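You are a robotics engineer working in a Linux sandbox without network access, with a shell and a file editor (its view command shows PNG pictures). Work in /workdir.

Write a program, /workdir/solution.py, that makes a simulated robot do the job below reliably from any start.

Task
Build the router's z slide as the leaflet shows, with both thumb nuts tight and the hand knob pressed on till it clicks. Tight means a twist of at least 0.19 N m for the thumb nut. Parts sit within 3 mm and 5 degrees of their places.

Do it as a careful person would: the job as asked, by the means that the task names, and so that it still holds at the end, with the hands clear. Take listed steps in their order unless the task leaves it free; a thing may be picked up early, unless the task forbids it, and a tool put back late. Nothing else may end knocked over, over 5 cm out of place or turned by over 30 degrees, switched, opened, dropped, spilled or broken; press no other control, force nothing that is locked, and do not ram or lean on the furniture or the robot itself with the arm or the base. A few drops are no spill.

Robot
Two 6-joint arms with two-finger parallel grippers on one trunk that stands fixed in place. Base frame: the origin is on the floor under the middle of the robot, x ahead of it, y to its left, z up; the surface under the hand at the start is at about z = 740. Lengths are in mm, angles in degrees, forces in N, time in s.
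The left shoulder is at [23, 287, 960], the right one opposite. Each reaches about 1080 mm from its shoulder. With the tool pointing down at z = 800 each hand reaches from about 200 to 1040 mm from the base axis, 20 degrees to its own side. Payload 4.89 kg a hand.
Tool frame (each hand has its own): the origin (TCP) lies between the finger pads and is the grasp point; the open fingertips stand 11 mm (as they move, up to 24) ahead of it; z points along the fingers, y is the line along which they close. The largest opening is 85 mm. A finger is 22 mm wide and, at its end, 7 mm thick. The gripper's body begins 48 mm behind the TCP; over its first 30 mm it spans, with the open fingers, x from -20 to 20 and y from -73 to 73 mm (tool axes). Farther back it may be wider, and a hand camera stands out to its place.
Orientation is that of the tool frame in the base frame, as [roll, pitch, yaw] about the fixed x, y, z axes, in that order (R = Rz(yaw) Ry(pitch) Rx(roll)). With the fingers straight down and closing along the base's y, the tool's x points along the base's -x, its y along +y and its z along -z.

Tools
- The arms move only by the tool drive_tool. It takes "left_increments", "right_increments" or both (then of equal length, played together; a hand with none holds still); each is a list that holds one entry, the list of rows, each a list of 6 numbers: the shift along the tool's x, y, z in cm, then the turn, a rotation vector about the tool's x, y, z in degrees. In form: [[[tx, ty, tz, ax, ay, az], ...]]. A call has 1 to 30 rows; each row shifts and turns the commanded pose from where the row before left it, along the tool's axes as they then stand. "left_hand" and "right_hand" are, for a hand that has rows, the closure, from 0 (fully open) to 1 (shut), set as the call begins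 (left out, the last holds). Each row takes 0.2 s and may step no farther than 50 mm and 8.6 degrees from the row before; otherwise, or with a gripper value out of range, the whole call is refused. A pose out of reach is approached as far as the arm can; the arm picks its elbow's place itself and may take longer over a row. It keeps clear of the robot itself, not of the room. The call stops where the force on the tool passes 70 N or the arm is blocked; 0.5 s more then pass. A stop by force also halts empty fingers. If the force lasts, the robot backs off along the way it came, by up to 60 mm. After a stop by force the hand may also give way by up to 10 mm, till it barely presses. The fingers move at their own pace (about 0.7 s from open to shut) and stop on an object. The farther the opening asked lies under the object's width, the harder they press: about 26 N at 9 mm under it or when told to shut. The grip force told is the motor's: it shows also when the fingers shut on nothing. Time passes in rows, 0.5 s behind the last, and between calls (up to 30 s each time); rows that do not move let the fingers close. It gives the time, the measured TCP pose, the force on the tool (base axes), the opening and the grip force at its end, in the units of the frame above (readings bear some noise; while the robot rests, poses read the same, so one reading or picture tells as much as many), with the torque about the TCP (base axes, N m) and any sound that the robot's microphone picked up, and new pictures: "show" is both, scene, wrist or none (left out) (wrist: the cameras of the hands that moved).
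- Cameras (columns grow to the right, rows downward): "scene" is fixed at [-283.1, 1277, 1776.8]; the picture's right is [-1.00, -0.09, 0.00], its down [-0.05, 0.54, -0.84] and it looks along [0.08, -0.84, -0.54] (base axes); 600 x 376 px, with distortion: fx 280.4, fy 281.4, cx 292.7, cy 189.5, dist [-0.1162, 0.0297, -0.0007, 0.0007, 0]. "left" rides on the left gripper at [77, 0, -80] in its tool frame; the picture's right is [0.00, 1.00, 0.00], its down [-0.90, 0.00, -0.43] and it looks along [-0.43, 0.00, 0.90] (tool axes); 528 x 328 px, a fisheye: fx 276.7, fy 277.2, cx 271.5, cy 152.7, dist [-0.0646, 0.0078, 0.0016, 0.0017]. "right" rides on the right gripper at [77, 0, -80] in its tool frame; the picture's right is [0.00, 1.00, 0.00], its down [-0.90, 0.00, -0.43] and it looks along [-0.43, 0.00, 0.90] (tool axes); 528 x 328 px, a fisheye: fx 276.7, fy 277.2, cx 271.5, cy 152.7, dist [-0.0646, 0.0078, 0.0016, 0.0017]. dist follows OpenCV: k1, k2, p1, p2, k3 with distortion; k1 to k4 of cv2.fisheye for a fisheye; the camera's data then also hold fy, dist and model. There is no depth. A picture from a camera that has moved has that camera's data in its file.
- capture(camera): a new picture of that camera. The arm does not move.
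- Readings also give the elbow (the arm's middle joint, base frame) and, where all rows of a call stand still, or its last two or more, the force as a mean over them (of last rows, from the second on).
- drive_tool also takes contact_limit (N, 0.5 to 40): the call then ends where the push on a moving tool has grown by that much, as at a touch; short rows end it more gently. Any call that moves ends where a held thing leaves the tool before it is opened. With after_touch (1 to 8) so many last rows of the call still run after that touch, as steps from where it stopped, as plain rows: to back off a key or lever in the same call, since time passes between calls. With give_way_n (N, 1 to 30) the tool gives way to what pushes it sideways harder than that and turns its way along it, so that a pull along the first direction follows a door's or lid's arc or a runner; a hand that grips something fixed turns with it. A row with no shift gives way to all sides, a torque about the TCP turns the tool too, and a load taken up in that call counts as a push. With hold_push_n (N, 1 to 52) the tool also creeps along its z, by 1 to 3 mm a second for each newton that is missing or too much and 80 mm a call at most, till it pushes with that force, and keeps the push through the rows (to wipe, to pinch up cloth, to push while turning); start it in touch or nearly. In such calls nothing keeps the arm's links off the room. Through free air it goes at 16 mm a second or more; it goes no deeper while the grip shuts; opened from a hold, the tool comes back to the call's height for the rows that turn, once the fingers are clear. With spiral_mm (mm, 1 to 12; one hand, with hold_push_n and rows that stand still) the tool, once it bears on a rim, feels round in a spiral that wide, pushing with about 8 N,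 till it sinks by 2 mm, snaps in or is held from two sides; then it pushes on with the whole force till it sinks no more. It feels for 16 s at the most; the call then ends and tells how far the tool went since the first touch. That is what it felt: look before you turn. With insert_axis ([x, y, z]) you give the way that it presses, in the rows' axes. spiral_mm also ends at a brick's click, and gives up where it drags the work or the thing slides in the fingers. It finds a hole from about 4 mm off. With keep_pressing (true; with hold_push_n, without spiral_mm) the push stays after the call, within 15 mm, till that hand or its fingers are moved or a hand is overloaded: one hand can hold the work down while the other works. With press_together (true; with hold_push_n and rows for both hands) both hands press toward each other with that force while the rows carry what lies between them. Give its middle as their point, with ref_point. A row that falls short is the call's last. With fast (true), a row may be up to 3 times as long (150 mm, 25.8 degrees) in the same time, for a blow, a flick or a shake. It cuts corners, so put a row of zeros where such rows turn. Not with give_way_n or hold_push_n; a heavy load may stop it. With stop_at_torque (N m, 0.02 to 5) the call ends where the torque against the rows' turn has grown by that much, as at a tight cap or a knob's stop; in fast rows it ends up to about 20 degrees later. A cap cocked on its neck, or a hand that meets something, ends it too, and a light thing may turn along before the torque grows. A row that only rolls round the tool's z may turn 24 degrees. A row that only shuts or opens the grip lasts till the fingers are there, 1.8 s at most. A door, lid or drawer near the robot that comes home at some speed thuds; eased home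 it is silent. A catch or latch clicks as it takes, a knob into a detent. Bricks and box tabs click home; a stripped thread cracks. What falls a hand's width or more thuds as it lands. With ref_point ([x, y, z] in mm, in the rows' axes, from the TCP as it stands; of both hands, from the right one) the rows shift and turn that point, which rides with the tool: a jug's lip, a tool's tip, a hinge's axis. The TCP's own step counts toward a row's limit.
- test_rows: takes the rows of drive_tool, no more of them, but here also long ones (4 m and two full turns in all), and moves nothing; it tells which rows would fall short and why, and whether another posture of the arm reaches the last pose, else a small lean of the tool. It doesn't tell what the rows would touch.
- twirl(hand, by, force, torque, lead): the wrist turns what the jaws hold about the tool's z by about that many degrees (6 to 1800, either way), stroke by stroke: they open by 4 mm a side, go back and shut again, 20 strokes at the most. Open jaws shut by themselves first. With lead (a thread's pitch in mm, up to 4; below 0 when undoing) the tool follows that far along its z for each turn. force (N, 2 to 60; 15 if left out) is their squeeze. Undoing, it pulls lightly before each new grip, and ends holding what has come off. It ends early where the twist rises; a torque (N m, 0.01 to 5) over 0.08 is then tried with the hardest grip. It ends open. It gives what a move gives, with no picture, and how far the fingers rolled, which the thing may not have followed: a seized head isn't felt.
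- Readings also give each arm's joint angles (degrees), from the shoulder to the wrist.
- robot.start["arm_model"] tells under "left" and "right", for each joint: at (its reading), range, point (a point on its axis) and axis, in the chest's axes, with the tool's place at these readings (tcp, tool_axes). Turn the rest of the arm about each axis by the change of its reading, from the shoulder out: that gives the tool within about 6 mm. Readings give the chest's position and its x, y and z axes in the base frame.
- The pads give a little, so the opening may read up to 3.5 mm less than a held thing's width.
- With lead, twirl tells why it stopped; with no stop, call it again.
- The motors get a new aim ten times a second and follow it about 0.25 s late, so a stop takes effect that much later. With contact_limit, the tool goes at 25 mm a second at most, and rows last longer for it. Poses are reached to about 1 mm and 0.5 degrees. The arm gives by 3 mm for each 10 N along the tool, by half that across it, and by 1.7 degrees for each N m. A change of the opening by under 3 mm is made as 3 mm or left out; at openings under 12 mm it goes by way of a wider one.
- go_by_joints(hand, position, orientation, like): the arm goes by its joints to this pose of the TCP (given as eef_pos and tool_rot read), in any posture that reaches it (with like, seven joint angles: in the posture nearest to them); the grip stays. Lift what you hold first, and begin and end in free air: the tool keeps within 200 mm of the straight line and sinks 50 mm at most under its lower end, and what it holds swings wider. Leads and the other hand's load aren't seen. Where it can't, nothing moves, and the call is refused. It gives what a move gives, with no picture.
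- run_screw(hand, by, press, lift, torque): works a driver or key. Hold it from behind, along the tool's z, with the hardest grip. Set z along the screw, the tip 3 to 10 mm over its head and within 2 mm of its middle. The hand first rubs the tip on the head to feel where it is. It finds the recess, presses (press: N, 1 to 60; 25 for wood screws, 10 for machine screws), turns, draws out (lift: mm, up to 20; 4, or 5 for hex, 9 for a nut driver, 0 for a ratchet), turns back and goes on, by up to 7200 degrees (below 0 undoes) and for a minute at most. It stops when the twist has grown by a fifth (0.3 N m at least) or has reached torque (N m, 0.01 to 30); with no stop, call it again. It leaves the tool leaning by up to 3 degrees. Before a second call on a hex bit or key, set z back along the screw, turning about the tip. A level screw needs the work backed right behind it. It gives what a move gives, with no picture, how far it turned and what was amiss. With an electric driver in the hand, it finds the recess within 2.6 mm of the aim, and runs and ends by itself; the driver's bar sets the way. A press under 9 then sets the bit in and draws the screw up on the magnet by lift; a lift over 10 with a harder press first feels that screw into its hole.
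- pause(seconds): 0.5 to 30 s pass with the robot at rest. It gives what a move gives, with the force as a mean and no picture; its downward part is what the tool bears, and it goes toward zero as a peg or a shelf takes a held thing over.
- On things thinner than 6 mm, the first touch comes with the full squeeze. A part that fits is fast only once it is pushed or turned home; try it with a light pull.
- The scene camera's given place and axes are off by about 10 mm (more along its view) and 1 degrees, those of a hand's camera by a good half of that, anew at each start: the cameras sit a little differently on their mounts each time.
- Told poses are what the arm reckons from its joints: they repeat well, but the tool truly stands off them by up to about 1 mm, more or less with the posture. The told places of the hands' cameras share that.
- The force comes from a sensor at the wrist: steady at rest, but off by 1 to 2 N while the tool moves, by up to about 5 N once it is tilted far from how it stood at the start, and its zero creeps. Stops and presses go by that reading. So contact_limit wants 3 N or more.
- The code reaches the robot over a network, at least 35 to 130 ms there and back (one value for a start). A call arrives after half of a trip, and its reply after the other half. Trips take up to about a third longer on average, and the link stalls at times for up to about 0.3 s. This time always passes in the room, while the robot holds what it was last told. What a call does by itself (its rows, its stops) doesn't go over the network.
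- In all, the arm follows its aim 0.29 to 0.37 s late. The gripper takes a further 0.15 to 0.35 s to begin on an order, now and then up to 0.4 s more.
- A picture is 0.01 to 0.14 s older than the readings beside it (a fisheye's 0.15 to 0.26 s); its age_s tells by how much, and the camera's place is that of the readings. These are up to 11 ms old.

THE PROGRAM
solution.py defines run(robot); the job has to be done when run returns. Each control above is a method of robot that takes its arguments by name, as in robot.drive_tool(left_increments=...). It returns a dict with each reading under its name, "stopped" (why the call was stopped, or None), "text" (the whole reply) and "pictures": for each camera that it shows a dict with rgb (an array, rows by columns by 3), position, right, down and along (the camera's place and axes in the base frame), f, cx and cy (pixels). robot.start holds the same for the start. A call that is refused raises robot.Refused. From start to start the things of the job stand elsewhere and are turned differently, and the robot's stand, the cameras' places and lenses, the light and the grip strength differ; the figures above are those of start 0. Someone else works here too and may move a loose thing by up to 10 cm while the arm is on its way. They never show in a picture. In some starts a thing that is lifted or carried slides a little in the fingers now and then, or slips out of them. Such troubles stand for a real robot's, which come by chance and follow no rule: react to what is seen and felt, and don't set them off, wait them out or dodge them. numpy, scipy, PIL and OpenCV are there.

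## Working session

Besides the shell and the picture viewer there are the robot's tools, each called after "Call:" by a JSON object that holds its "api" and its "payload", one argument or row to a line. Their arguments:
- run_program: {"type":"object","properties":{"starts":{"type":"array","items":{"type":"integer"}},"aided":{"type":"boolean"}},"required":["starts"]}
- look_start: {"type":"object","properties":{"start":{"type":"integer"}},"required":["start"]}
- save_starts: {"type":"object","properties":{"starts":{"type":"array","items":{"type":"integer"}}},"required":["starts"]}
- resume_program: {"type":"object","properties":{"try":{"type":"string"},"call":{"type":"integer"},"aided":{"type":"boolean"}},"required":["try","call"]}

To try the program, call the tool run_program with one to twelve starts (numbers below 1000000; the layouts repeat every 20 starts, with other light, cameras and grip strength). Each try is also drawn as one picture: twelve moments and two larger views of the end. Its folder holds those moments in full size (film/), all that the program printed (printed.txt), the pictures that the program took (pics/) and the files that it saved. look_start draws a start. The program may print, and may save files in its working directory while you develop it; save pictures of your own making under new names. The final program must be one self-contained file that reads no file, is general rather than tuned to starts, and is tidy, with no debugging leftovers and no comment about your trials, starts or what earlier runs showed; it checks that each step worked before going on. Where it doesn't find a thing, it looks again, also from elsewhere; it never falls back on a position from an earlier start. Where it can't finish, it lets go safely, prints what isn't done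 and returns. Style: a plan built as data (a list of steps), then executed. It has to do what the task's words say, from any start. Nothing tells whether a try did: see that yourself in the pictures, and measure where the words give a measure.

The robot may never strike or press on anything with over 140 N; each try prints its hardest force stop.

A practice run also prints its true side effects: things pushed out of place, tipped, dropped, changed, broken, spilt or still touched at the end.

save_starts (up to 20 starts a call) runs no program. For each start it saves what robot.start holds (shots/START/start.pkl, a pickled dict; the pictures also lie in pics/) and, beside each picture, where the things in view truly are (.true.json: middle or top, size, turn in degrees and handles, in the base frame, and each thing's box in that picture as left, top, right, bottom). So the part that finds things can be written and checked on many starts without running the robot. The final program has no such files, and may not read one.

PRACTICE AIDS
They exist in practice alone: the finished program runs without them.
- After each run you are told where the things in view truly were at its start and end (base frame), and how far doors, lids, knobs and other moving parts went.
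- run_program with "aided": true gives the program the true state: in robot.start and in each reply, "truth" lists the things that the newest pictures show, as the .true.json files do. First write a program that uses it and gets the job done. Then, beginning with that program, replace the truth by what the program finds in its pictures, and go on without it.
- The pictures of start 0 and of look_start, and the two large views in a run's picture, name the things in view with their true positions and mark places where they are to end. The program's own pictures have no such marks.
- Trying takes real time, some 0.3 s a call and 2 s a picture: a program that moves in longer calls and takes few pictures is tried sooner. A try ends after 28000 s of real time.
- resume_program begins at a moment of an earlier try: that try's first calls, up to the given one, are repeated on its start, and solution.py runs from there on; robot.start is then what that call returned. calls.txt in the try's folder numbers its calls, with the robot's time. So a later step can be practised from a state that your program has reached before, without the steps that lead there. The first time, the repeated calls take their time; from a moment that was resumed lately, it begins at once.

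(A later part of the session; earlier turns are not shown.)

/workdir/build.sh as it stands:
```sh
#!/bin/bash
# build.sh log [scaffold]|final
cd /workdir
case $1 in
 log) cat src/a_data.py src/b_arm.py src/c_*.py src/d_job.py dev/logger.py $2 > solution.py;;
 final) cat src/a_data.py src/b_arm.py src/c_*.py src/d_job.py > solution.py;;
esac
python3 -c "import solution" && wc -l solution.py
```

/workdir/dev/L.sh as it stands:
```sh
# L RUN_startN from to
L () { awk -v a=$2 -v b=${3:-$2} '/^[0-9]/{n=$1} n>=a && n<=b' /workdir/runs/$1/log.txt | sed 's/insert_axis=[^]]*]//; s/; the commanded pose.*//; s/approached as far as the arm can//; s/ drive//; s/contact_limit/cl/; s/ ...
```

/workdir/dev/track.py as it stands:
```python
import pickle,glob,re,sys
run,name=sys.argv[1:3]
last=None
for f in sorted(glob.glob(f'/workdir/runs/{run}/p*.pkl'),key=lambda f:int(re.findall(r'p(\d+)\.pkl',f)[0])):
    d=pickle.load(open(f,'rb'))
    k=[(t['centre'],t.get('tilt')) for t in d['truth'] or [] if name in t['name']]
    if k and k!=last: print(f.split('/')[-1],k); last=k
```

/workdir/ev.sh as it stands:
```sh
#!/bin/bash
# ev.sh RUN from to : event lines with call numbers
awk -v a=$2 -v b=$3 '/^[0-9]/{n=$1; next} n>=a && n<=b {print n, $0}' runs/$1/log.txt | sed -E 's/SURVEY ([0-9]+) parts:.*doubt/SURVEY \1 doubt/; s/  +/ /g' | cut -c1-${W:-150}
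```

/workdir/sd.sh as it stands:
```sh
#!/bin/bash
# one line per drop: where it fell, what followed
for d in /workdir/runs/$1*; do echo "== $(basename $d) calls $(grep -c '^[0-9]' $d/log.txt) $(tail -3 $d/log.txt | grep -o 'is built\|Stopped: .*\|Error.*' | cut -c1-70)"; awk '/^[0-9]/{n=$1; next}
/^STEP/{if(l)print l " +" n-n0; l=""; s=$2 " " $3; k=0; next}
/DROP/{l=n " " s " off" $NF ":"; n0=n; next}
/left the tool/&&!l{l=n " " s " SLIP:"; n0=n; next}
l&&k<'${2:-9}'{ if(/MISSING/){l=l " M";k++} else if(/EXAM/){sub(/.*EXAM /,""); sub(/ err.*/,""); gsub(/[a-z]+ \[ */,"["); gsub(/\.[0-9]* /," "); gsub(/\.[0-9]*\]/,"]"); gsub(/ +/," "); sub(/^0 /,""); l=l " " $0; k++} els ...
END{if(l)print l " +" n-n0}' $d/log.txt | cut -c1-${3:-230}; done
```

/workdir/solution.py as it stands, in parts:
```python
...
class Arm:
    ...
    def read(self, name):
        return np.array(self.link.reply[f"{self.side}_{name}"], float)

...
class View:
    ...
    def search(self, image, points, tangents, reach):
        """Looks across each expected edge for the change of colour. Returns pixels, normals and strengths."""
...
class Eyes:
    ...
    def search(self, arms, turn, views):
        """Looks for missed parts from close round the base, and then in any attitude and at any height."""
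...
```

```bash
cd /workdir; ./ev.sh 038_start118 80 215 | cut -c1-150; ./ev.sh 038_start113 285 345 | cut -c1-150
```

```text
90 ok EXAM 0.55 rod [847.4 159.1 809. ] T0/0 err [ 2.4 -0.9 0. ]
90 ok MOVE left pick [847 159 864 0 0] a 0 w 10.0 place [797 -35 872 -75 0] cost 5
93 ok CONF q 0.59 shift [0.9 0.2 0. ] rod [848.3 159.2 809. ] T0/0 err [ 3.3 -0.8 0. ]
103 HELD [1.4 0.9 0.5] m 0.57 rod [797.4 -33.8 859. ] T0/0 err [ 1.4 -1.8 -0. ]
105 ok WORK True calls 1 left -7.4
111 ok PRESS rod 1.6
115 ok SEAT 0.58 dz 10.7 rod [796.3 -35.4 827.7] T0/0 err [ 1.3 -1.4 10.7]
115 first guide rod: the rod is not seen in its place
120 ok SEAT 0.66 dz 1.7 rod [795.4 -34.5 817. ] T0/0 err [ 0.4 -0.5 0. ]
130 ok PRESS rod 1.6
134 ok SEAT 0.64 dz 1.4 rod [796.5 -35.4 817. ] T0/0 err [ 1.5 -1.4 0. ]
134 STEP second guide rod
143 ok EXAM 0.52 rod [847. 269.6 809. ] T0/0 err [ 2. -0.4 0. ]
143 ok MOVE left pick [847 270 864 0 0] a 0 w 10.0 place [797 33 872 -68 0] cost 5
146 ok CONF q 0.63 shift [ 0.7 -0.7 0. ] rod [847.8 268.9 809. ] T0/0 err [ 2.8 -1.1 0. ]
150 second guide rod: stopped in row 4 (left hand): the held thing left the tool
160 SEAT 0.10 dz 16.8 None
177 ok SURVEY 15 doubt 
187 ok EXAM 0.52 rod [847.2 269.1 809. ] T0/0 err [ 2.2 -0.9 0. ]
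187 ok MOVE left pick [847 269 864 22 0] a 0 w 10.0 place [797 33 872 68 0] cost 5
190 ok CONF q 0.65 shift [ 0.5 -0.1 -0. ] rod [847.7 269. 809. ] T0/0 err [ 2.7 -1. 0. ]
201 HELD [ 3.2 -0.8 -1.4] m 0.55 rod [796.1 29.6 860.8] T0/0 err [ 0.1 -2.4 1.8]
203 ok WORK True calls 1 left -8.6
209 ok PRESS rod 1.5
213 ok SEAT 0.65 dz 1.0 rod [796.6 32.6 817. ] T0/0 err [ 1.6 -1.4 -0. ]
213 STEP first buffer
287 ok HELD [-0.7 0.1 -0.1] m 0.58 bush [745.5 -34.4 909.2] T1/0 err [-0.5 0.6 0.2]
291 WORK True calls 3 left -15.4
297 first bush: stopped in row 2 (right hand): the held thing left the tool
301 ok SEAT 0.81 dz -0.3 bush [744.6 -33.4 802.7] T0/1 err [ 0.6 0.6 -1.3]
310 ok PRESS bush 0.5
314 ok SEAT 0.77 dz 0.1 bush [743.7 -32.6 803.1] T0/0 err [-0.3 1.4 -0.9]
314 STEP second bush
325 ok EXAM 0.75 bush [ 871.8 -256. 757.5] T0/0 err [-0.2 0. 0.5]
325 ok MOVE right pick [ 872 -256 791 0 0] a 0 w 22.0 place [745 34 836 90 0] cost 10
327 ok CONF q 0.76 shift [-0.1 0.1 -0. ] bush [ 871.6 -255.9 757.5] T0/0 err [-0.4 0.1 0.5]
337 ok HELD [-0.7 0.1 1. ] m 0.56 bush [744.8 35.1 907.7] T0/0 err [-0.2 1.1 -1.3]
341 WORK True calls 3 left -16.1
```

```bash
cd /workdir; cat dev/s_drop2.py; (cat dev/s_drop2.py; echo "_SEED, _P, _FAR, _KINDS = 7, 0.45, 400, ('bearing','rod','buffer','carriage','bush','screw','bridge','nut','spacer','knob')") > /tmp/s.py; ./build.sh log /tmp/s.py
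```

```text
def _main(job):
    """Practice only: lets go of parts on purpose near the end of the carry, to try the recovery."""
    rng = np.random.default_rng(int(job.robot.start['left_eef_pos'][0] * 10) + _SEED); done = set(); old = Bench.travel
    def travel(s, arm, goal, opening=None):
        step = globals().get('_step')
        if arm.held and step and step[0] not in done and step[1] in _KINDS and sys._getframe(1).f_code.co_name == 'put_in':
            done.add(step[0])
            if rng.random() < _P:
                if not s.other(arm).held: s.park(s.other(arm))
                path = s.way(arm, goal); far = np.linalg.norm((path - goal)[:, :2], axis=1); want = rng.uniform(0, 1) ** 1.7 * _FAR
                k = max(int(np.argmax(far <= want + 1e-6)), 1)
                share = np.clip((far[k - 1] - want) / max(far[k - 1] - far[k], 1e-6), 0, 1)
                arm.rise(max(path[0, 2] - arm.pose[2], 0.1)); arm.move(*path[1:k], path[k - 1] + share * (path[k] - path[k - 1]))
                arm.set_opening(arm.opening + 12); print('  DROP', arm.held.carried_by(arm.pos, arm.rot).pos.round(), f'off {want:.0f}')
                raise Mishap('dropped on purpose')
        return old(s, arm, goal, opening)
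    import sys
    Bench.travel = travel
    Job.run(job)
2088 solution.py
```

Call:
{"api": "run_program", "payload": {
  "starts": [120,123,126,130,132,135],
  "aided": true
}}

```text
start 120: the program ran to its end; ended at 2354 s after 900 calls; force stops 0; side effects: none; picture: runs/039_start120/film.png
truly, at the start (base frame, mm): ball bearing middle [783.0, -206.0, 755.0], turned -83.0 degrees; guide rod middle [845.0, 270.0, 809.0], turned -90.0 degrees; rubber buffer middle [881.0, 42.0, 745.0], turned -39.0 degrees; flanged bush middle [991.0, -247.0, 757.0], turned -39.0 degrees; ball bearing middle [827.0, -178.0, 752.0], turned -86.0 degrees; guide rod middle [845.0, 160.0, 809.0], turned -90.0 degrees; rubber buffer middle [792.0, -262.0, 753.0], turned 91.0 degrees; flanged bush middle [691.0, -72.0, 757.0], turned 165.0 degrees; carriage middle [716.0, 241.0, 754.0], turned 9.0 degrees; lead screw middle [845.0, 215.0, 816.0], turned -90.0 degrees; top bridge middle [653.0, 48.0, 747.0], turned 11.0 degrees; spacer middle [685.0, -126.0, 745.0], turned -65.0 degrees; thumb nut middle [660.0, -209.0, 748.0], turned -152.0 degrees; thumb nut middle [627.0, -21.0, 748.0], turned 125.0 degrees; hand knob middle [870.0, -14.0, 750.0], turned -6.0 degrees
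truly, at the end (base frame, mm): ball bearing middle [795.0, 0.0, 878.0], turned -81.0 degrees; guide rod middle [795.0, -34.0, 817.0], turned -166.0 degrees; flanged bush middle [795.0, 34.0, 803.0], turned 25.0 degrees; guide rod middle [795.0, 34.0, 817.0], turned -134.0 degrees; flanged bush middle [795.0, -34.0, 803.0], turned -120.0 degrees; carriage middle [795.0, 0.0, 798.0], turned 89.0 degrees; lead screw middle [795.0, 0.0, 837.0], turned -90.0 degrees; top bridge middle [795.0, 0.0, 873.0], turned 90.0 degrees; spacer middle [795.0, 0.0, 887.0], turned -24.0 degrees; thumb nut middle [795.0, 62.0, 887.0], turned -117.0 degrees; thumb nut middle [795.0, -62.0, 887.0], turned 160.0 degrees; hand knob middle [795.0, 0.0, 902.0], turned -6.0 degrees; flat box right lid wing middle [668.0, 664.0, 741.0], turned to 0.0 degrees (shut 90.0, open 0.0)
truly, parts that move: flat box right lid wing turns from 90 (shut) to 0 (open) degrees: 0 at the start, 0 to 0 on the way, 0 at the end; flat box lid flap turns from 90 (shut) to 0 (open) degrees: 0 at the start, 0 to 0 on the way, 0 at the end; flat box left lid wing turns from 90 (shut) to 0 (open) degrees: 0 at the start, 0 to 0 on the way, 0 at the end; flat box lid turns from 90 (shut) to 0 (open) degrees: 0 at the start, 0 to 0 on the way, 0 at the end

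start 123: the program ran to its end; ended at 2408 s after 1022 calls; force stops 0; side effects: slide carriage on the floor; picture: runs/039_start123/film.png
truly, at the start (base frame, mm): ball bearing middle [785.0, -126.0, 755.0], turned -83.0 degrees; guide rod middle [845.0, 320.0, 809.0], turned -90.0 degrees; rubber buffer middle [597.0, 136.0, 745.0], turned -100.0 degrees; flanged bush middle [687.0, 1.0, 757.0], turned 56.0 degrees; ball bearing middle [838.0, -125.0, 756.0], turned -84.0 degrees; guide rod middle [845.0, 210.0, 809.0], turned -90.0 degrees; rubber buffer middle [653.0, 100.0, 745.0], turned -6.0 degrees; flanged bush middle [880.0, -19.0, 757.0], turned -150.0 degrees; carriage middle [708.0, 195.0, 754.0], turned -80.0 degrees; lead screw middle [845.0, 265.0, 816.0], turned -90.0 degrees; top bridge middle [610.0, 306.0, 747.0], turned -109.0 degrees; spacer middle [646.0, 48.0, 745.0], turned -137.0 degrees; thumb nut middle [794.0, -280.0, 748.0], turned -52.0 degrees; thumb nut middle [664.0, -211.0, 748.0], turned -119.0 degrees; hand knob middle [640.0, -142.0, 750.0], turned -5.0 degrees
truly, at the end (base frame, mm): ball bearing middle [788.0, -132.0, 752.0], turned -87.0 degrees; guide rod middle [795.0, 84.0, 817.0], turned -158.0 degrees; rubber buffer middle [795.0, 16.0, 779.0], turned 180.0 degrees; flanged bush middle [683.0, 1.0, 757.0], turned 58.0 degrees; ball bearing middle [795.0, 50.0, 773.0], turned -34.0 degrees; guide rod middle [795.0, 16.0, 817.0], turned 69.0 degrees; rubber buffer middle [795.0, 84.0, 779.0], turned -33.0 degrees; flanged bush middle [880.0, -19.0, 757.0], turned -150.0 degrees; carriage middle [-84.0, 418.0, 14.0], turned 135.0 degrees; lead screw middle [845.0, 265.0, 816.0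], turned -90.0 degrees; top bridge middle [610.0, 306.0, 747.0], turned -109.0 degrees; spacer middle [646.0, 48.0, 745.0], turned -137.0 degrees; thumb nut middle [794.0, -280.0, 748.0], turned -52.0 degrees; thumb nut middle [664.0, -211.0, 748.0], turned -119.0 degrees; hand knob middle [640.0, -142.0, 750.0], turned -5.0 degrees; flat box right lid wing middle [668.0, 714.0, 741.0], turned to 0.0 degrees (shut 90.0, open 0.0)
truly, parts that move: flat box right lid wing turns from 90 (shut) to 0 (open) degrees: 0 at the start, 0 to 0 on the way, 0 at the end; flat box lid flap turns from 90 (shut) to 0 (open) degrees: 0 at the start, 0 to 0 on the way, 0 at the end; flat box left lid wing turns from 90 (shut) to 0 (open) degrees: 0 at the start, 0 to 0 on the way, 0 at the end

start 126: the program ran to its end; ended at 4000 s after 1665 calls; force stops 0; side effects: slide wheel on the floor; picture: runs/039_start126/film.png
truly, at the start (base frame, mm): ball bearing middle [593.0, -106.0, 752.0], turned -85.0 degrees; guide rod middle [645.0, 370.0, 809.0], turned -90.0 degrees; rubber buffer middle [481.0, 185.0, 745.0], turned 121.0 degrees; flanged bush middle [485.0, -190.0, 757.0], turned -150.0 degrees; ball bearing middle [640.0, -60.0, 760.0], turned -90.0 degrees; guide rod middle [645.0, 260.0, 809.0], turned -90.0 degrees; rubber buffer middle [705.0, 191.0, 745.0], turned -148.0 degrees; flanged bush middle [442.0, -13.0, 757.0], turned -132.0 degrees; carriage middle [691.0, 85.0, 754.0], turned -139.0 degrees; lead screw middle [645.0, 315.0, 816.0], turned -90.0 degrees; top bridge middle [555.0, 447.0, 747.0], turned 166.0 degrees; spacer middle [697.0, -46.0, 745.0], turned 37.0 degrees; thumb nut middle [481.0, -242.0, 748.0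], turned -167.0 degrees; thumb nut middle [621.0, -235.0, 748.0], turned -32.0 degrees; hand knob middle [442.0, 51.0, 750.0], turned -79.0 degrees; slide leaflet middle [858.0, 196.0, 873.0], turned -92.0 degrees
truly, at the end (base frame, mm): guide rod middle [595.0, 134.0, 817.0], turned -166.0 degrees; flanged bush middle [595.0, 66.0, 803.0], turned -75.0 degrees; ball bearing middle [595.0, 100.0, 878.0], turned 54.0 degrees; guide rod middle [595.0, 66.0, 817.0], turned -166.0 degrees; rubber buffer middle [595.0, 66.0, 779.0], turned 170.0 degrees; flanged bush middle [595.0, 134.0, 803.0], turned 89.0 degrees; carriage middle [595.0, 100.0, 798.0], turned -90.0 degrees; lead screw middle [595.0, 100.0, 837.0], turned -92.0 degrees; top bridge middle [595.0, 100.0, 873.0], turned 90.0 degrees; spacer middle [595.0, 100.0, 887.0], turned 94.0 degrees; thumb nut middle [595.0, 162.0, 887.0], turned -133.0 degrees; thumb nut middle [595.0, 38.0, 887.0], turned -1.0 degrees; hand knob middle [108.0, 229.0, 19.0], turned -14.0 degrees; motor terminal middle [570.0, -649.0, 761.0], turned -90.0 degrees; motor terminal middle [570.0, -695.0, 761.0], turned -90.0 degrees; flat box lid flap middle [570.0, 670.0, 741.0], turned to 0.0 degrees (shut 90.0, open 0.0)
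truly, parts that move: flat box lid flap turns from 90 (shut) to 0 (open) degrees: 0 at the start, 0 to 0 on the way, 0 at the end; flat box right lid wing turns from 90 (shut) to 0 (open) degrees: 0 at the start, 0 to 0 on the way, 0 at the end; flat box lid turns from 90 (shut) to 0 (open) degrees: 0 at the start, 0 to 0 on the way, 0 at the end; flat box left lid wing turns from 90 (shut) to 0 (open) degrees: 0 at the start, 0 to 0 on the way, 0 at the end

start 130: the program ran to its end; ended at 3411 s after 1281 calls; force stops 0; side effects: none; picture: runs/039_start130/film.png
truly, at the start (base frame, mm): ball bearing middle [856.0, -105.0, 752.0], turned -101.0 degrees; guide rod middle [895.0, 370.0, 809.0], turned -90.0 degrees; rubber buffer middle [713.0, -226.0, 745.0], turned -61.0 degrees; flanged bush middle [756.0, -167.0, 757.0], turned 114.0 degrees; ball bearing middle [890.0, -60.0, 760.0], turned -90.0 degrees; guide rod middle [895.0, 260.0, 809.0], turned -90.0 degrees; rubber buffer middle [950.0, -169.0, 745.0], turned -91.0 degrees; flanged bush middle [754.0, -37.0, 757.0], turned -132.0 degrees; carriage middle [737.0, 158.0, 754.0], turned 81.0 degrees; lead screw middle [895.0, 315.0, 816.0], turned -90.0 degrees; top bridge middle [702.0, 338.0, 747.0], turned -57.0 degrees; spacer middle [669.0, -121.0, 745.0], turned -155.0 degrees; thumb nut middle [930.0, 3.0, 748.0], turned -5.0 degrees; thumb nut middle [644.0, 57.0, 748.0], turned -131.0 degrees; hand knob middle [825.0, -242.0, 750.0], turned -98.0 degrees
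truly, at the end (base frame, mm): ball bearing middle [845.0, 100.0, 878.0], turned 173.0 degrees; guide rod middle [845.0, 134.0, 817.0], turned -143.0 degrees; flanged bush middle [845.0, 134.0, 803.0], turned 138.0 degrees; guide rod middle [845.0, 66.0, 817.0], turned 101.0 degrees; flanged bush middle [845.0, 66.0, 803.0], turned 38.0 degrees; carriage middle [845.0, 100.0, 798.0], turned 90.0 degrees; lead screw middle [845.0, 100.0, 837.0], turned -78.0 degrees; top bridge middle [846.0, 100.0, 873.0], turned -90.0 degrees; thumb nut middle [845.0, 162.0, 887.0], turned -121.0 degrees; thumb nut middle [845.0, 38.0, 887.0], turned 126.0 degrees; hand knob middle [845.0, 100.0, 902.0], turned 48.0 degrees
truly, parts that move: flat box lid flap turns from 90 (shut) to 0 (open) degrees: 0 at the start, 0 to 0 on the way, 0 at the end; flat box right lid wing turns from 90 (shut) to 0 (open) degrees: 0 at the start, 0 to 0 on the way, 0 at the end; flat box left lid wing turns from 90 (shut) to 0 (open) degrees: 0 at the start, 0 to 0 on the way, 0 at the end; flat box lid turns from 90 (shut) to 0 (open) degrees: 0 at the start, 0 to 0 on the way, 0 at the end

start 132: the program ran to its end; ended at 4749 s after 1963 calls; force stops 0; side effects: slide wheel on the floor; picture: runs/039_start132/film.png
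truly, at the start (base frame, mm): ball bearing middle [582.0, -198.0, 752.0], turned -86.0 degrees; guide rod middle [645.0, 270.0, 809.0], turned -90.0 degrees; rubber buffer middle [763.0, -78.0, 745.0], turned -88.0 degrees; flanged bush middle [678.0, 64.0, 757.0], turned 40.0 degrees; ball bearing middle [630.0, -196.0, 752.0], turned -81.0 degrees; guide rod middle [645.0, 160.0, 809.0], turned -90.0 degrees; rubber buffer middle [494.0, -142.0, 745.0], turned -121.0 degrees; flanged bush middle [821.0, -295.0, 757.0], turned -161.0 degrees; carriage middle [425.0, 304.0, 754.0], turned 72.0 degrees; lead screw middle [645.0, 215.0, 816.0], turned -90.0 degrees; top bridge middle [573.0, 380.0, 747.0], turned 41.0 degrees; spacer middle [468.0, 12.0, 745.0], turned 116.0 degrees; thumb nut middle [391.0, 68.0, 748.0], turned 133.0 degrees; thumb nut middle [387.0, -242.0, 748.0], turned 52.0 degrees; hand knob middle [514.0, 109.0, 750.0], turned -120.0 degrees
truly, at the end (base frame, mm): ball bearing middle [595.0, -1.0, 878.0], turned -128.0 degrees; guide rod middle [595.0, -34.0, 817.0], turned -150.0 degrees; flanged bush middle [595.0, -34.0, 803.0], turned 69.0 degrees; guide rod middle [595.0, 34.0, 817.0], turned -63.0 degrees; flanged bush middle [595.0, 34.0, 803.0], turned -98.0 degrees; carriage middle [595.0, 0.0, 798.0], turned -90.0 degrees; lead screw middle [595.0, 0.0, 837.0], turned -72.0 degrees; top bridge middle [595.0, -1.0, 873.0], turned 90.0 degrees; spacer middle [595.0, -1.0, 887.0], turned 53.0 degrees; thumb nut middle [595.0, -62.0, 887.0], turned 31.0 degrees; thumb nut middle [595.0, 62.0, 887.0], turned 88.0 degrees; flat box lid flap middle [570.0, 570.0, 742.0], turned to 0.0 degrees (shut 90.0, open 0.0); flat box right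 lid wing middle [468.0, 664.0, 741.0], turned to -0.0 degrees (shut 90.0, open 0.0); flat box lid middle [570.0, 667.0, 742.0], turned to 0.0 degrees (shut 90.0, open 0.0); motor terminal middle [570.0, -749.0, 761.0], turned -90.0 degrees; flat box back wall middle [570.0, 769.0, 742.0], turned to 0.0 degrees (shut 90.0, open 0.0)
truly, parts that move: flat box lid flap turns from 90 (shut) to 0 (open) degrees: 0 at the start, 0 to 0 on the way, 0 at the end; flat box right lid wing turns from 90 (shut) to 0 (open) degrees: 0 at the start, 0 to 0 on the way, -0 at the end; flat box lid turns from 90 (shut) to 0 (open) degrees: 0 at the start, 0 to 0 on the way, 0 at the end; flat box left lid wing turns from 90 (shut) to 0 (open) degrees: 0 at the start, 0 to 0 on the way, 0 at the end; flat box right back ear turns from 90 (shut) to 0 (open) degrees: 0 at the start, 0 to 0 on the way, 0 at the end; flat box back wall turns from 90 (shut) to 0 (open) degrees: 0 at the start, 0 to 0 on the way, 0 at the end

start 135: the program ran to its end; ended at 2747 s after 1067 calls; force stops 0; side effects: none; picture: runs/039_start135/film.png
truly, at the start (base frame, mm): ball bearing middle [775.0, -103.0, 752.0], turned -80.0 degrees; guide rod middle [795.0, 370.0, 809.0], turned -90.0 degrees; rubber buffer middle [585.0, -101.0, 745.0], turned 166.0 degrees; flanged bush middle [632.0, 110.0, 757.0], turned 9.0 degrees; ball bearing middle [734.0, -103.0, 754.0], turned -104.0 degrees; guide rod middle [795.0, 260.0, 809.0], turned -90.0 degrees; rubber buffer middle [766.0, -247.0, 745.0], turned -7.0 degrees; flanged bush middle [636.0, 28.0, 757.0], turned -72.0 degrees; carriage middle [661.0, 327.0, 754.0], turned 72.0 degrees; lead screw middle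 [795.0, 315.0, 816.0], turned -90.0 degrees; top bridge middle [601.0, 213.0, 747.0], turned 177.0 degrees; spacer middle [562.0, -21.0, 745.0], turned -156.0 degrees; thumb nut middle [806.0, 164.0, 748.0], turned 159.0 degrees; thumb nut middle [751.0, -14.0, 748.0], turned -33.0 degrees; hand knob middle [573.0, 104.0, 750.0], turned -14.0 degrees
truly, at the end (base frame, mm): ball bearing middle [745.0, 100.0, 878.0], turned -8.0 degrees; guide rod middle [745.0, 134.0, 817.0], turned -158.0 degrees; rubber buffer middle [745.0, 66.0, 779.0], turned -118.0 degrees; flanged bush middle [745.0, 66.0, 803.0], turned -63.0 degrees; guide rod middle [745.0, 66.0, 817.0], turned 132.0 degrees; flanged bush middle [745.0, 134.0, 803.0], turned 97.0 degrees; carriage middle [745.0, 100.0, 798.0], turned -90.0 degrees; lead screw middle [745.0, 100.0, 837.0], turned -176.0 degrees; top bridge middle [745.0, 100.0, 873.0], turned -90.0 degrees; spacer middle [745.0, 100.0, 887.0], turned -111.0 degrees; thumb nut middle [745.0, 162.0, 887.0], turned 59.0 degrees; thumb nut middle [745.0, 38.0, 887.0], turned -158.0 degrees; hand knob middle [745.0, 100.0, 902.0], turned -56.0 degrees; motor terminal middle [720.0, -649.0, 761.0], turned -90.0 degrees
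truly, parts that move: flat box lid flap turns from 90 (shut) to 0 (open) degrees: 0 at the start, 0 to 0 on the way, 0 at the end; flat box left lid wing turns from 90 (shut) to 0 (open) degrees: 0 at the start, 0 to 0 on the way, 0 at the end; flat box lid turns from 90 (shut) to 0 (open) degrees: 0 at the start, 0 to 0 on the way, 0 at the end
```

```bash
cd /workdir; ./sd.sh 039 7 190; python3 dev/track.py 039_start123 carriage | tail -8;  python3 dev/track.py 039_start126 "hand knob" | tail -6; python3 dev/track.py 039_start132 "hand knob" | tail -6
```

```text
== 039_start120 calls 900 is built
97 first guide SLIP: [846 268 809 ] T0/0 seat1.9 +62
276 carriage  off143: [754 130 753] T0/0 relay [607 168 752] T2/0 seat-1.0 +78
516 top bridge off12: [709 7 747] T0/0 NOMOVE [712 74 747] T180/0 [705 -60 747 ] T180/0 NOMOVE NOMOVE shove5 +157
806 spacer  off308: [685 -126 745 ] T0/0 seat-0.8 +60
== 039_start123 calls 1022 Stopped: too many tries. Not done: carriage, first bush, second bush, 
62 lower bearing off202: [838 -124 756] T24/28 seat1.7 +68
148 first guide off8: [698 6 745 ] T90/90 seat1.2 +71
272 first buffer off147: [598 136 745 ] T0/0 seat-0.1 +62
352 second buffer off210: [671 94 745 ] T0/0 seat-0.1 +60
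430 carriage  off69: M M M M M M M +592
== 039_start126 calls 1665 Stopped: too many tries. Not done: hand knob.
60 lower bearing SLIP: [592 -105 751] T2/0 seat0.3 +67
210 first buffer off190: [704 192 744] T0/0 seat-0.7 +62
321 carriage  off186: [686 89 754 ] T0/0 seat-0.9 +59
400 first bush off352: [485 -189 757] T0/0 seat-0.0 +65
485 second bush off31: [437 108 749] T83/83 relay [402 153 757] T0/0 seat0.0 +99
600 lead screw off263: [644 316 816 ] T0/0 seat-0.0 +58
748 first thumb off101: [610 -69 757] T37/40 seat-6.2 +65
874 spacer  off205: [696 -44 745 ] T0/0 seat-0.3 +64
956 hand knob off3: M M [592 85 764] T3/90 M M [596 114 765] T1/90 NOMOVE +709
== 039_start130 calls 1281 is built
90 lower bearing off124: [897 -15 743] T0/0 seat1.1 +72
180 first guide off12: [937 -10 745 ] T90/90 seat1.1 +76
274 second guide off237: [877 491 745] T90/90 seat0.2 +75
436 carriage  off348: [735 157 753] T0/0 seat-0.8 +62
515 first bush off2: [739 -153 749] T83/83 relay [645 -22 749] T83/83 relay [644 -10 757] T0/0 seat-0.0 +121
693 lead screw off23: M M [841 101 815] T90/90 relay [641 -10 749] T96/96 relay [642 141 749] T94/95 +140
888 upper bearing off262: [856 -105 751] T3/0 seat1.5 +68
1057 spacer  SLIP: [692 -82 748 ] T90/90 relay [685 61 745 ] T0/0 seat0.1 +87
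1162 hand knob SLIP: [778 -75 750 ] T180/180 relay [683 60 759 ] T90/90 relay [682 61 750] T4/0 seat-0.4 <The z slide is built.> +119
== 039_start132 calls 1963 Stopped: too many tries. Not done: hand knob.
62 lower bearing off98: [507 -42 743] T4/0 <stopped in row 3 (right hand): the held thing> [630 -196 751] T2/0 seat1.3 +115
195 first guide off6: M M [644 269 809 ] T0/0 seat0.2 +77
414 first buffer SLIP: [522 -111 745 ] T0/0 seat-0.3 +64
527 carriage  off114: [534 109 753] T0/0 relay [403 -90 754 ] T0/0 <stopped in row 6 (right hand): the held thing> [425 -76 753] T0/0 seat-0.4 +126
672 first bush off109: [820 -295 757] T0/0 <stopped in row 2 (right hand): the held thing> [664 49 757] T0/0 seat0.1 +113
837 lead screw off217: [644 215 816 ] T0/0 seat-0.6 +59
949 upper bearing off43: [547 -1 755] T2/180 seat-0.2 +68
1076 second thumb off12: [585 53 889] T39/41 seat-5.7 +65
1192 hand knob off10: M M [591 -9 765] T119/0 M M [594 12 767] T20/0 NOMOVE +771
== 039_start135 calls 1067 is built
147 first guide off38: [783 67 813 ] T0/0 seat0.5 +64
331 carriage  off20: [628 38 753] T0/0 seat0.3 +59
474 second bush off108: [664 63 757] T0/0 seat0.4 +65
555 lead screw off16: [860 95 749] T95/95 relay [625 -79 749 ] T94/94 seat-0.7 +102
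675 top bridge off197: [601 211 747 ] T0/0 seat0.0 +68
798 first thumb off6: [850 -66 749] T39/40 seat-5.9 +63
925 spacer  off214: [567 -17 745 ] T0/0 seat-0.2 +61
1004 hand knob off399: [574 105 750 ] T0/0 seat-0.7 <The z slide is built.> +63
p3.pkl [([708.0, 195.0, 754.0], 0)]
p435.pkl [([-84.0, 418.0, 14.0], 180)]
p3.pkl [([442.0, 51.0, 750.0], 0)]
p960.pkl [([108.0, 229.0, 19.0], 90)]
p3.pkl [([514.0, 109.0, 750.0], 0)]
p533.pkl [([486.0, 123.0, 750.0], 0)]
p1196.pkl [([-68.0, 271.0, 10.0], 0)]
```

```bash
cd /workdir; source dev/L.sh; L 039_start123 426 436 | cut -c1-220; L 039_start132 1190 1195 | cut -c1-220;  L 039_start126 954 959 | cut -c1-220; ./sd.sh 03[2-9] 3 100 | grep SLIP | wc -l; grep -h -B1 "left the tool" runs/03[2-9]*/log.txt runs/025*/log.txt | grep -o "\[[a-z]* \[[0-9,-]*\]" | tr '\n' ' '
```

```text
426 l cl=7 d=[-0,-0,34] t=941.2 p=[708,195,778] r=[-180,-0,99] f=[0,0,-0] w=48.0 g=0.0 [carriage [708,195,754] -80/0] 
427 l hand=1.0 d=[0,0,0] t=943.5 p=[709,195,778] r=[-179,-0,99] f=[0,0,0] w=36.0 g=29.9 [carriage [709,195,754] -80/0] 
428 l d=[0,0,-27] t=944.9 p=[709,194,805] r=[-179,-0,99] f=[0,-0,-3] w=36.0 g=30.0 [carriage [709,195,781] -80/0] 
429 l d=[-91,40,-140] t=947.8 p=[760,109,944] r=[179,-0,94] f=[0,0,-2] w=36.0 g=30.1 [carriage [760,109,921] -86/0] 
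430 l hand=0.44 d=[0,0,0] t=949.2 p=[760,109,944] r=[179,-0,94] f=[0,0,-0] w=47.6 g=0.0 heard: thud,thud
  DROP [760. 109. 920.] off 69
carriage: dropped on purpose
431 l hand=0.36 d=[0,0,0] t=951.0 p=[760,109,944] r=[179,-0,94] f=[0,0,0] w=54.7 g=0.1 heard: thud
432 l d=[450,12,-74] t=956.7 p=[420,469,1020] r=[179,0,179] f=[0,-0,-0] w=54.7 g=0.0 
433 l hand=0.0 d=[-208,-489,127] t=962.8 p=[713,19,929] r=[180,24,-160] f=[-0,-0,1] w=85.3 g=0.1 
434 l d=[4,0,10] t=964.2 p=[713,19,918] r=[180,24,-160] f=[-0,-0,1] w=85.3 g=0.0 
435 l PIC look_at over_seat new
436 l hand=0.0 d=[-2,59,1] t=967.0 p=[713,79,918] r=[179,24,159] f=[0,-0,0] w=85.3 g=0.1 
1190 l d=[0,0,-15] t=2911.7 p=[484,122,784] r=[-179,0,179] f=[0,-0,-0] w=38.0 g=29.7 [knob [486,123,765] -123/1] 
1191 l d=[-137,-48,-165] t=2915.8 p=[586,7,949] r=[179,0,116] f=[0,-0,0] w=38.0 g=28.8 [knob [588,8,930] 174/1] 
1192 l hand=0.41 d=[0,0,0] t=2916.9 p=[586,7,949] r=[179,0,116] f=[0,-0,0] w=50.0 g=0.0 [spacer [595,-1,887] 53/0] 
  DROP [587.   8. 930.] off 10
hand knob: dropped on purpose
1193 l hand=0.33 d=[0,0,0] t=2918.2 p=[586,7,949] r=[179,0,116] f=[0,-0,0] w=56.7 g=0.0 [spacer [595,-1,887] 53/0] 
1194 l d=[372,281,-70] t=2923.8 p=[419,469,1019] r=[-179,-0,-179] f=[0,-0,0] w=56.7 g=0.1 heard: thud,thud
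1195 r hand=0.0 d=[-203,424,62] t=2928.9 p=[553,-14,994] r=[180,19,-159] f=[-0,0,2] w=84.8 g=0.1 
954 l d=[0,0,-15] t=2378.1 p=[441,51,783] r=[-180,-0,179] f=[-0,0,-0] w=37.2 g=28.1 [knob [442,52,764] -79/0] 
955 l d=[-97,112,-165] t=2382.0 p=[591,99,948] r=[-180,-0,113] f=[-0,-0,-0] w=37.2 g=28.2 [knob [592,99,929] -145/0] 
956 l hand=0.42 d=[0,0,0] t=2383.3 p=[591,99,948] r=[-180,-0,113] f=[-0,0,-0] w=49.6 g=0.1 [spacer [595,100,887] 94/0] heard: thud
  DROP [591. 100. 930.] off 3
hand knob: dropped on purpose
957 l hand=0.33 d=[0,0,0] t=2384.5 p=[591,100,948] r=[-180,-0,113] f=[-1,0,-0] w=56.4 g=0.0 [spacer [595,100,887] 94/0] 
958 l d=[333,192,-70] t=2389.4 p=[420,469,1020] r=[-179,-0,179] f=[-0,0,-0] w=56.4 g=0.1 heard: thud,thud
959 l hand=0.0 d=[-68,-397,32] t=2394.0 p=[554,86,994] r=[-179,19,-160] f=[-0,1,-0] w=85.2 g=0.0 
22
[bridge [669,145,762] [nut [660,-208,762] [nut [795,-62,887] [buffer [653,100,745] [buffer [653,100,745] [buffer [597,137,745] [buffer [597,137,745] [rod [895,260,825] [rod [899,239,824] [buffer [713,-227,759] [buffer [814,48,757] [buffer [814,47,757] [buffer [808,81,757] [buffer [808,81,757] [bush [756,-167,771] [bush [766,-132,757] [spacer [669,-121,760] [buffer [836,-10,745] [buffer [837,-11,745] [buffer [617,-32,745] [buffer [617,-32,745] [buffer [617,-32,745] [bush [679,65,758] [bush [681,70,761] [rod [795,159,850] [rod [848,-70,745] [buffer [775,-2,745] [buffer [775,-2,745] [nut [625,-170,767] [nut [626,-167,747] [rod [795,371,850] [knob [871,-14,797] [bridge [795,0,873] [rod [795,160,809] [buffer [745,-34,882] [buffer [747,-34,810] [buffer [705,191,745] [buffer [705,190,745] [buffer [562,-242,745] [buffer [562,-243,745] [bush [886,-219,772] [bush [854,-107,750] [buffer [763,-79,761] [rod [595,-34,817] [buffer [682,-88,795] [rod [742,-34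,817] [rod [743,-34,817] [rod [745,261,850] [buffer [579,114,745] [buffer [579,116,745] [buffer [807,-228,745] [buffer [807,-228,745] [rod [845,270,809] [rod [845,159,809] [bearing [640,-60,779] [bearing [437,-91,744] [buffer [705,191,745] [buffer [706,193,745] [spacer [669,-119,760] [spacer [692,-81,748] [knob [825,-243,767] [bearing [509,-43,837] [buffer [494,-142,761] [buffer [523,-111,745] [carriage [404,-90,769] [carriage [426,-76,754] [bush [821,-294,758] [bush [820,-296,758] [buffer [792,-262,786] [screw [795,214,857] [buffer [705,189,745] [buffer [705,189,745] [buffer [594,-241,745] [buffer [594,-241,745] [bush [823,17,775] [bush [786,51,757] 
```

```bash
cd /workdir; grep -n -A2 -B1 "left the tool" runs/037_start106/log.txt runs/038_start117/log.txt | cut -d- -f2- | cut -c1-210 | head -16; source dev/L.sh; L 038_start112 194 199 | cut -c1-200;  L 038_start112 244 249 | cut -c1-200; grep -h "^[a-z].*: " runs/03[378]*/printed.txt | sed 's/in row [0-9]* (.* hand)//' | sort | uniq -c
```

```text
234-191 l drive contact_limit=7 d=[-0.1,0.0,29.4] n=9 -> t=449.2 p=[704.4,190.2,765.8] r=[-179.9,-0.2,172.4] f=[-1.4,0.3,-0.9] w=31.6 g=0.0 [buffer [705,191,745] -148/0] 
> t=451.3 p=[704.4,190.2,765.9] r=[-179.9,-0.2,172.4] f=[-1.3,0.1,-0.8] w=26.0 g=1.1 [buffer [705,190,745] -143/0] stopped in row 1 (left hand): the held thing left the tool; the commanded pose is now the measu
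236-193 l drive hand=0.81 d=[0.0,0.0,0.0] n=1 -> t=452.2 p=[704.4,190.2,765.9] r=[-179.9,-0.2,172.4] f=[-1.0,-0.3,-0.3] w=17.7 g=4.7 [buffer [705,190,745] -143/0] 
237-194 l drive d=[0.1,-0.0,-14.9] n=2 -> t=453.3 p=[704.6,190.3,781.4] r=[-179.9,-0.2,172.4] f=[-0.4,0.2,-1.1] w=17.7 g=5.0 [buffer [705,190,761] -143/0] 
-
198-160 l drive contact_limit=7 d=[-0.1,0.0,29.5] n=9 -> t=378.3 p=[580.1,115.5,766.2] r=[180.0,-0.1,179.9] f=[0.6,0.0,0.0] w=31.5 g=0.0 [buffer [579,114,745] -135/0] 
> t=380.3 p=[580.1,115.5,766.3] r=[180.0,-0.1,179.9] f=[0.6,0.2,0.1] w=18.4 g=4.7 [buffer [579,116,745] -135/0] stopped in row 1 (left hand): the held thing left the tool; the commanded pose is now the measured
200-162 l drive hand=0.81 d=[0.0,0.0,0.0] n=1 -> t=381.2 p=[580.1,115.6,766.2] r=[179.9,-0.1,179.9] f=[0.7,0.0,0.4] w=17.7 g=4.1 [buffer [579,115,745] -135/0] 
201-163 l drive d=[0.0,0.0,-15.0] n=2 -> t=382.4 p=[579.9,115.6,781.1] r=[179.9,-0.1,179.9] f=[0.8,-0.1,-0.3] w=17.7 g=4.0 [buffer [579,116,760] -135/0] 
-
238-193 r drive contact_limit=7 d=[-0.0,0.0,29.5] n=9 -> t=462.4 p=[807.8,-227.9,766.3] r=[180.0,0.0,179.9] f=[-0.1,-0.3,-0.5] w=32.5 g=0.1 [buffer [807,-228,745] 54/0] 
> t=464.7 p=[807.8,-227.9,766.3] r=[180.0,0.0,179.9] f=[-0.3,-0.2,-0.2] w=14.8 g=19.6 [buffer [807,-228,745] 52/0] stopped in row 1 (right hand): the held thing left the tool; the commanded pose is now the meas
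240-195 r drive hand=0.81 d=[0.0,0.0,0.0] n=1 -> t=465.6 p=[807.8,-228.0,766.2] r=[180.0,0.0,179.9] f=[-0.1,-0.4,-0.5] w=14.8 g=18.6 [buffer [807,-228,745] 52/0] 
241-196 r drive d=[-0.0,0.0,-15.0] n=3 -> t=467.0 p=[807.6,-228.3,780.9] r=[180.0,0.0,179.9] f=[-0.2,0.0,-1.7] w=14.8 g=18.9 [buffer [807,-228,760] 52/0] 
194 l d=[-1,-1,7] t=444.4 p=[764,-79,796] r=[179,0,-179] f=[-0,-0,1] w=31.7 g=0.0 [buffer [763,-78,745] -88/0] 
195 l cl=7 d=[0,-0,29] t=446.8 p=[764,-79,766] r=[179,0,-179] f=[0,-0,1] w=31.7 g=0.1 [buffer [763,-78,745] -88/0] 
196 l hand=0.81 d=[0,0,0] t=448.1 p=[764,-79,766] r=[179,0,-179] f=[0,-0,0] w=18.4 g=4.1 [buffer [763,-79,746] -87/4] 
197 l d=[0,0,-15] t=449.2 p=[764,-79,780] r=[179,0,-179] f=[0,-0,-0] w=18.4 g=4.7 [buffer [763,-79,761] -87/4] 
198 l d=[184,-17,-138] t=451.9 p=[666,-14,865] r=[179,0,132] f=[0,-1,0] w=16.3 g=0.0 [rod [595,-34,817] -166/0] row 12 (left hand): the held thing left the tool
second buffer: row 12 (left hand): the held thing left the tool
199 l hand=0.68 d=[0,0,0] t=453.2 p=[665,-14,865] r=[179,0,132] f=[0,-1,0] w=26.4 g=0.2 [rod [595,-34,817] -166/0] 
244 l d=[-1,-0,8] t=544.8 p=[683,-89,795] r=[-179,-0,127] f=[-0,-0,0] w=32.0 g=0.1 [buffer [683,-87,745] 88/180] 
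245 l cl=7 d=[0,-0,29] t=547.3 p=[684,-89,766] r=[179,0,127] f=[0,-0,0] w=32.0 g=0.0 [buffer [683,-87,745] 88/180] 
246 l hand=0.81 d=[0,0,0] t=548.6 p=[684,-89,766] r=[179,0,127] f=[0,-0,0] w=17.9 g=3.0 [buffer [683,-88,746] 86/180] 
247 l d=[0,0,-50] t=550.3 p=[684,-89,815] r=[179,0,127] f=[0,-1,0] w=17.9 g=3.2 [buffer [682,-88,795] 86/180] 
248 l d=[144,-31,-103] t=552.0 p=[656,-52,882] r=[179,0,118] f=[0,-0,0] w=16.8 g=0.1 row 6 (left hand): the held thing left the tool
second buffer: row 6 (left hand): the held thing left the tool
249 l hand=0.68 d=[0,0,0] t=553.3 p=[656,-52,883] r=[179,0,118] f=[0,-1,0] w=26.9 g=0.0 
```

```bash
cd /workdir; ./build.sh final; python3 -m pyflakes solution.py 2>&1 | head; python3 - <<'E'
import ast,re
s=open('/workdir/solution.py').read(); t=ast.parse(s)
names=[n.name for n in ast.walk(t) if isinstance(n,(ast.FunctionDef,ast.ClassDef))]+[x.id for n in t.body if isinstance(n,ast.Assign) for g in n.targets for x in ast.walk(g) if isinstance(x,ast.Name)]
print('unused:',[n for n in set(names) if len(re.findall(r'\b'+n+r'\b',s))<2 and not n.startswith('__')])
print('suspect:',[l.strip()[:90] for l in s.splitlines() if re.search(r'truth|open\(|pickle|debug|trial|TODO|start \d|imwrite|\.save',l)])
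print('prints:',[l.strip()[:70] for l in s.splitlines() if 'print(' in l])
print('longest',max(map(len,s.splitlines())), sum(len(l)>130 for l in s.splitlines()))
E
cp solution.py old/final_1.py
```

```text
1973 solution.py
python3.13: No module named pyflakes
unused: []
suspect: []
prints: ['print(f"On the way to look: {mishap}")', 'print(f"Making room: {mishap}")', 'print(f"{step.name}: {mishap}")', 'print(f"Putting back: {mishap}")', 'print(f"The {arm.side} hand is not clear: {mishap}.")', 'print(f"Stopped: {trouble}. Not done: {\', \'.join(step.name for step in', 'print("The z slide is built.")']
longest 147 10
```

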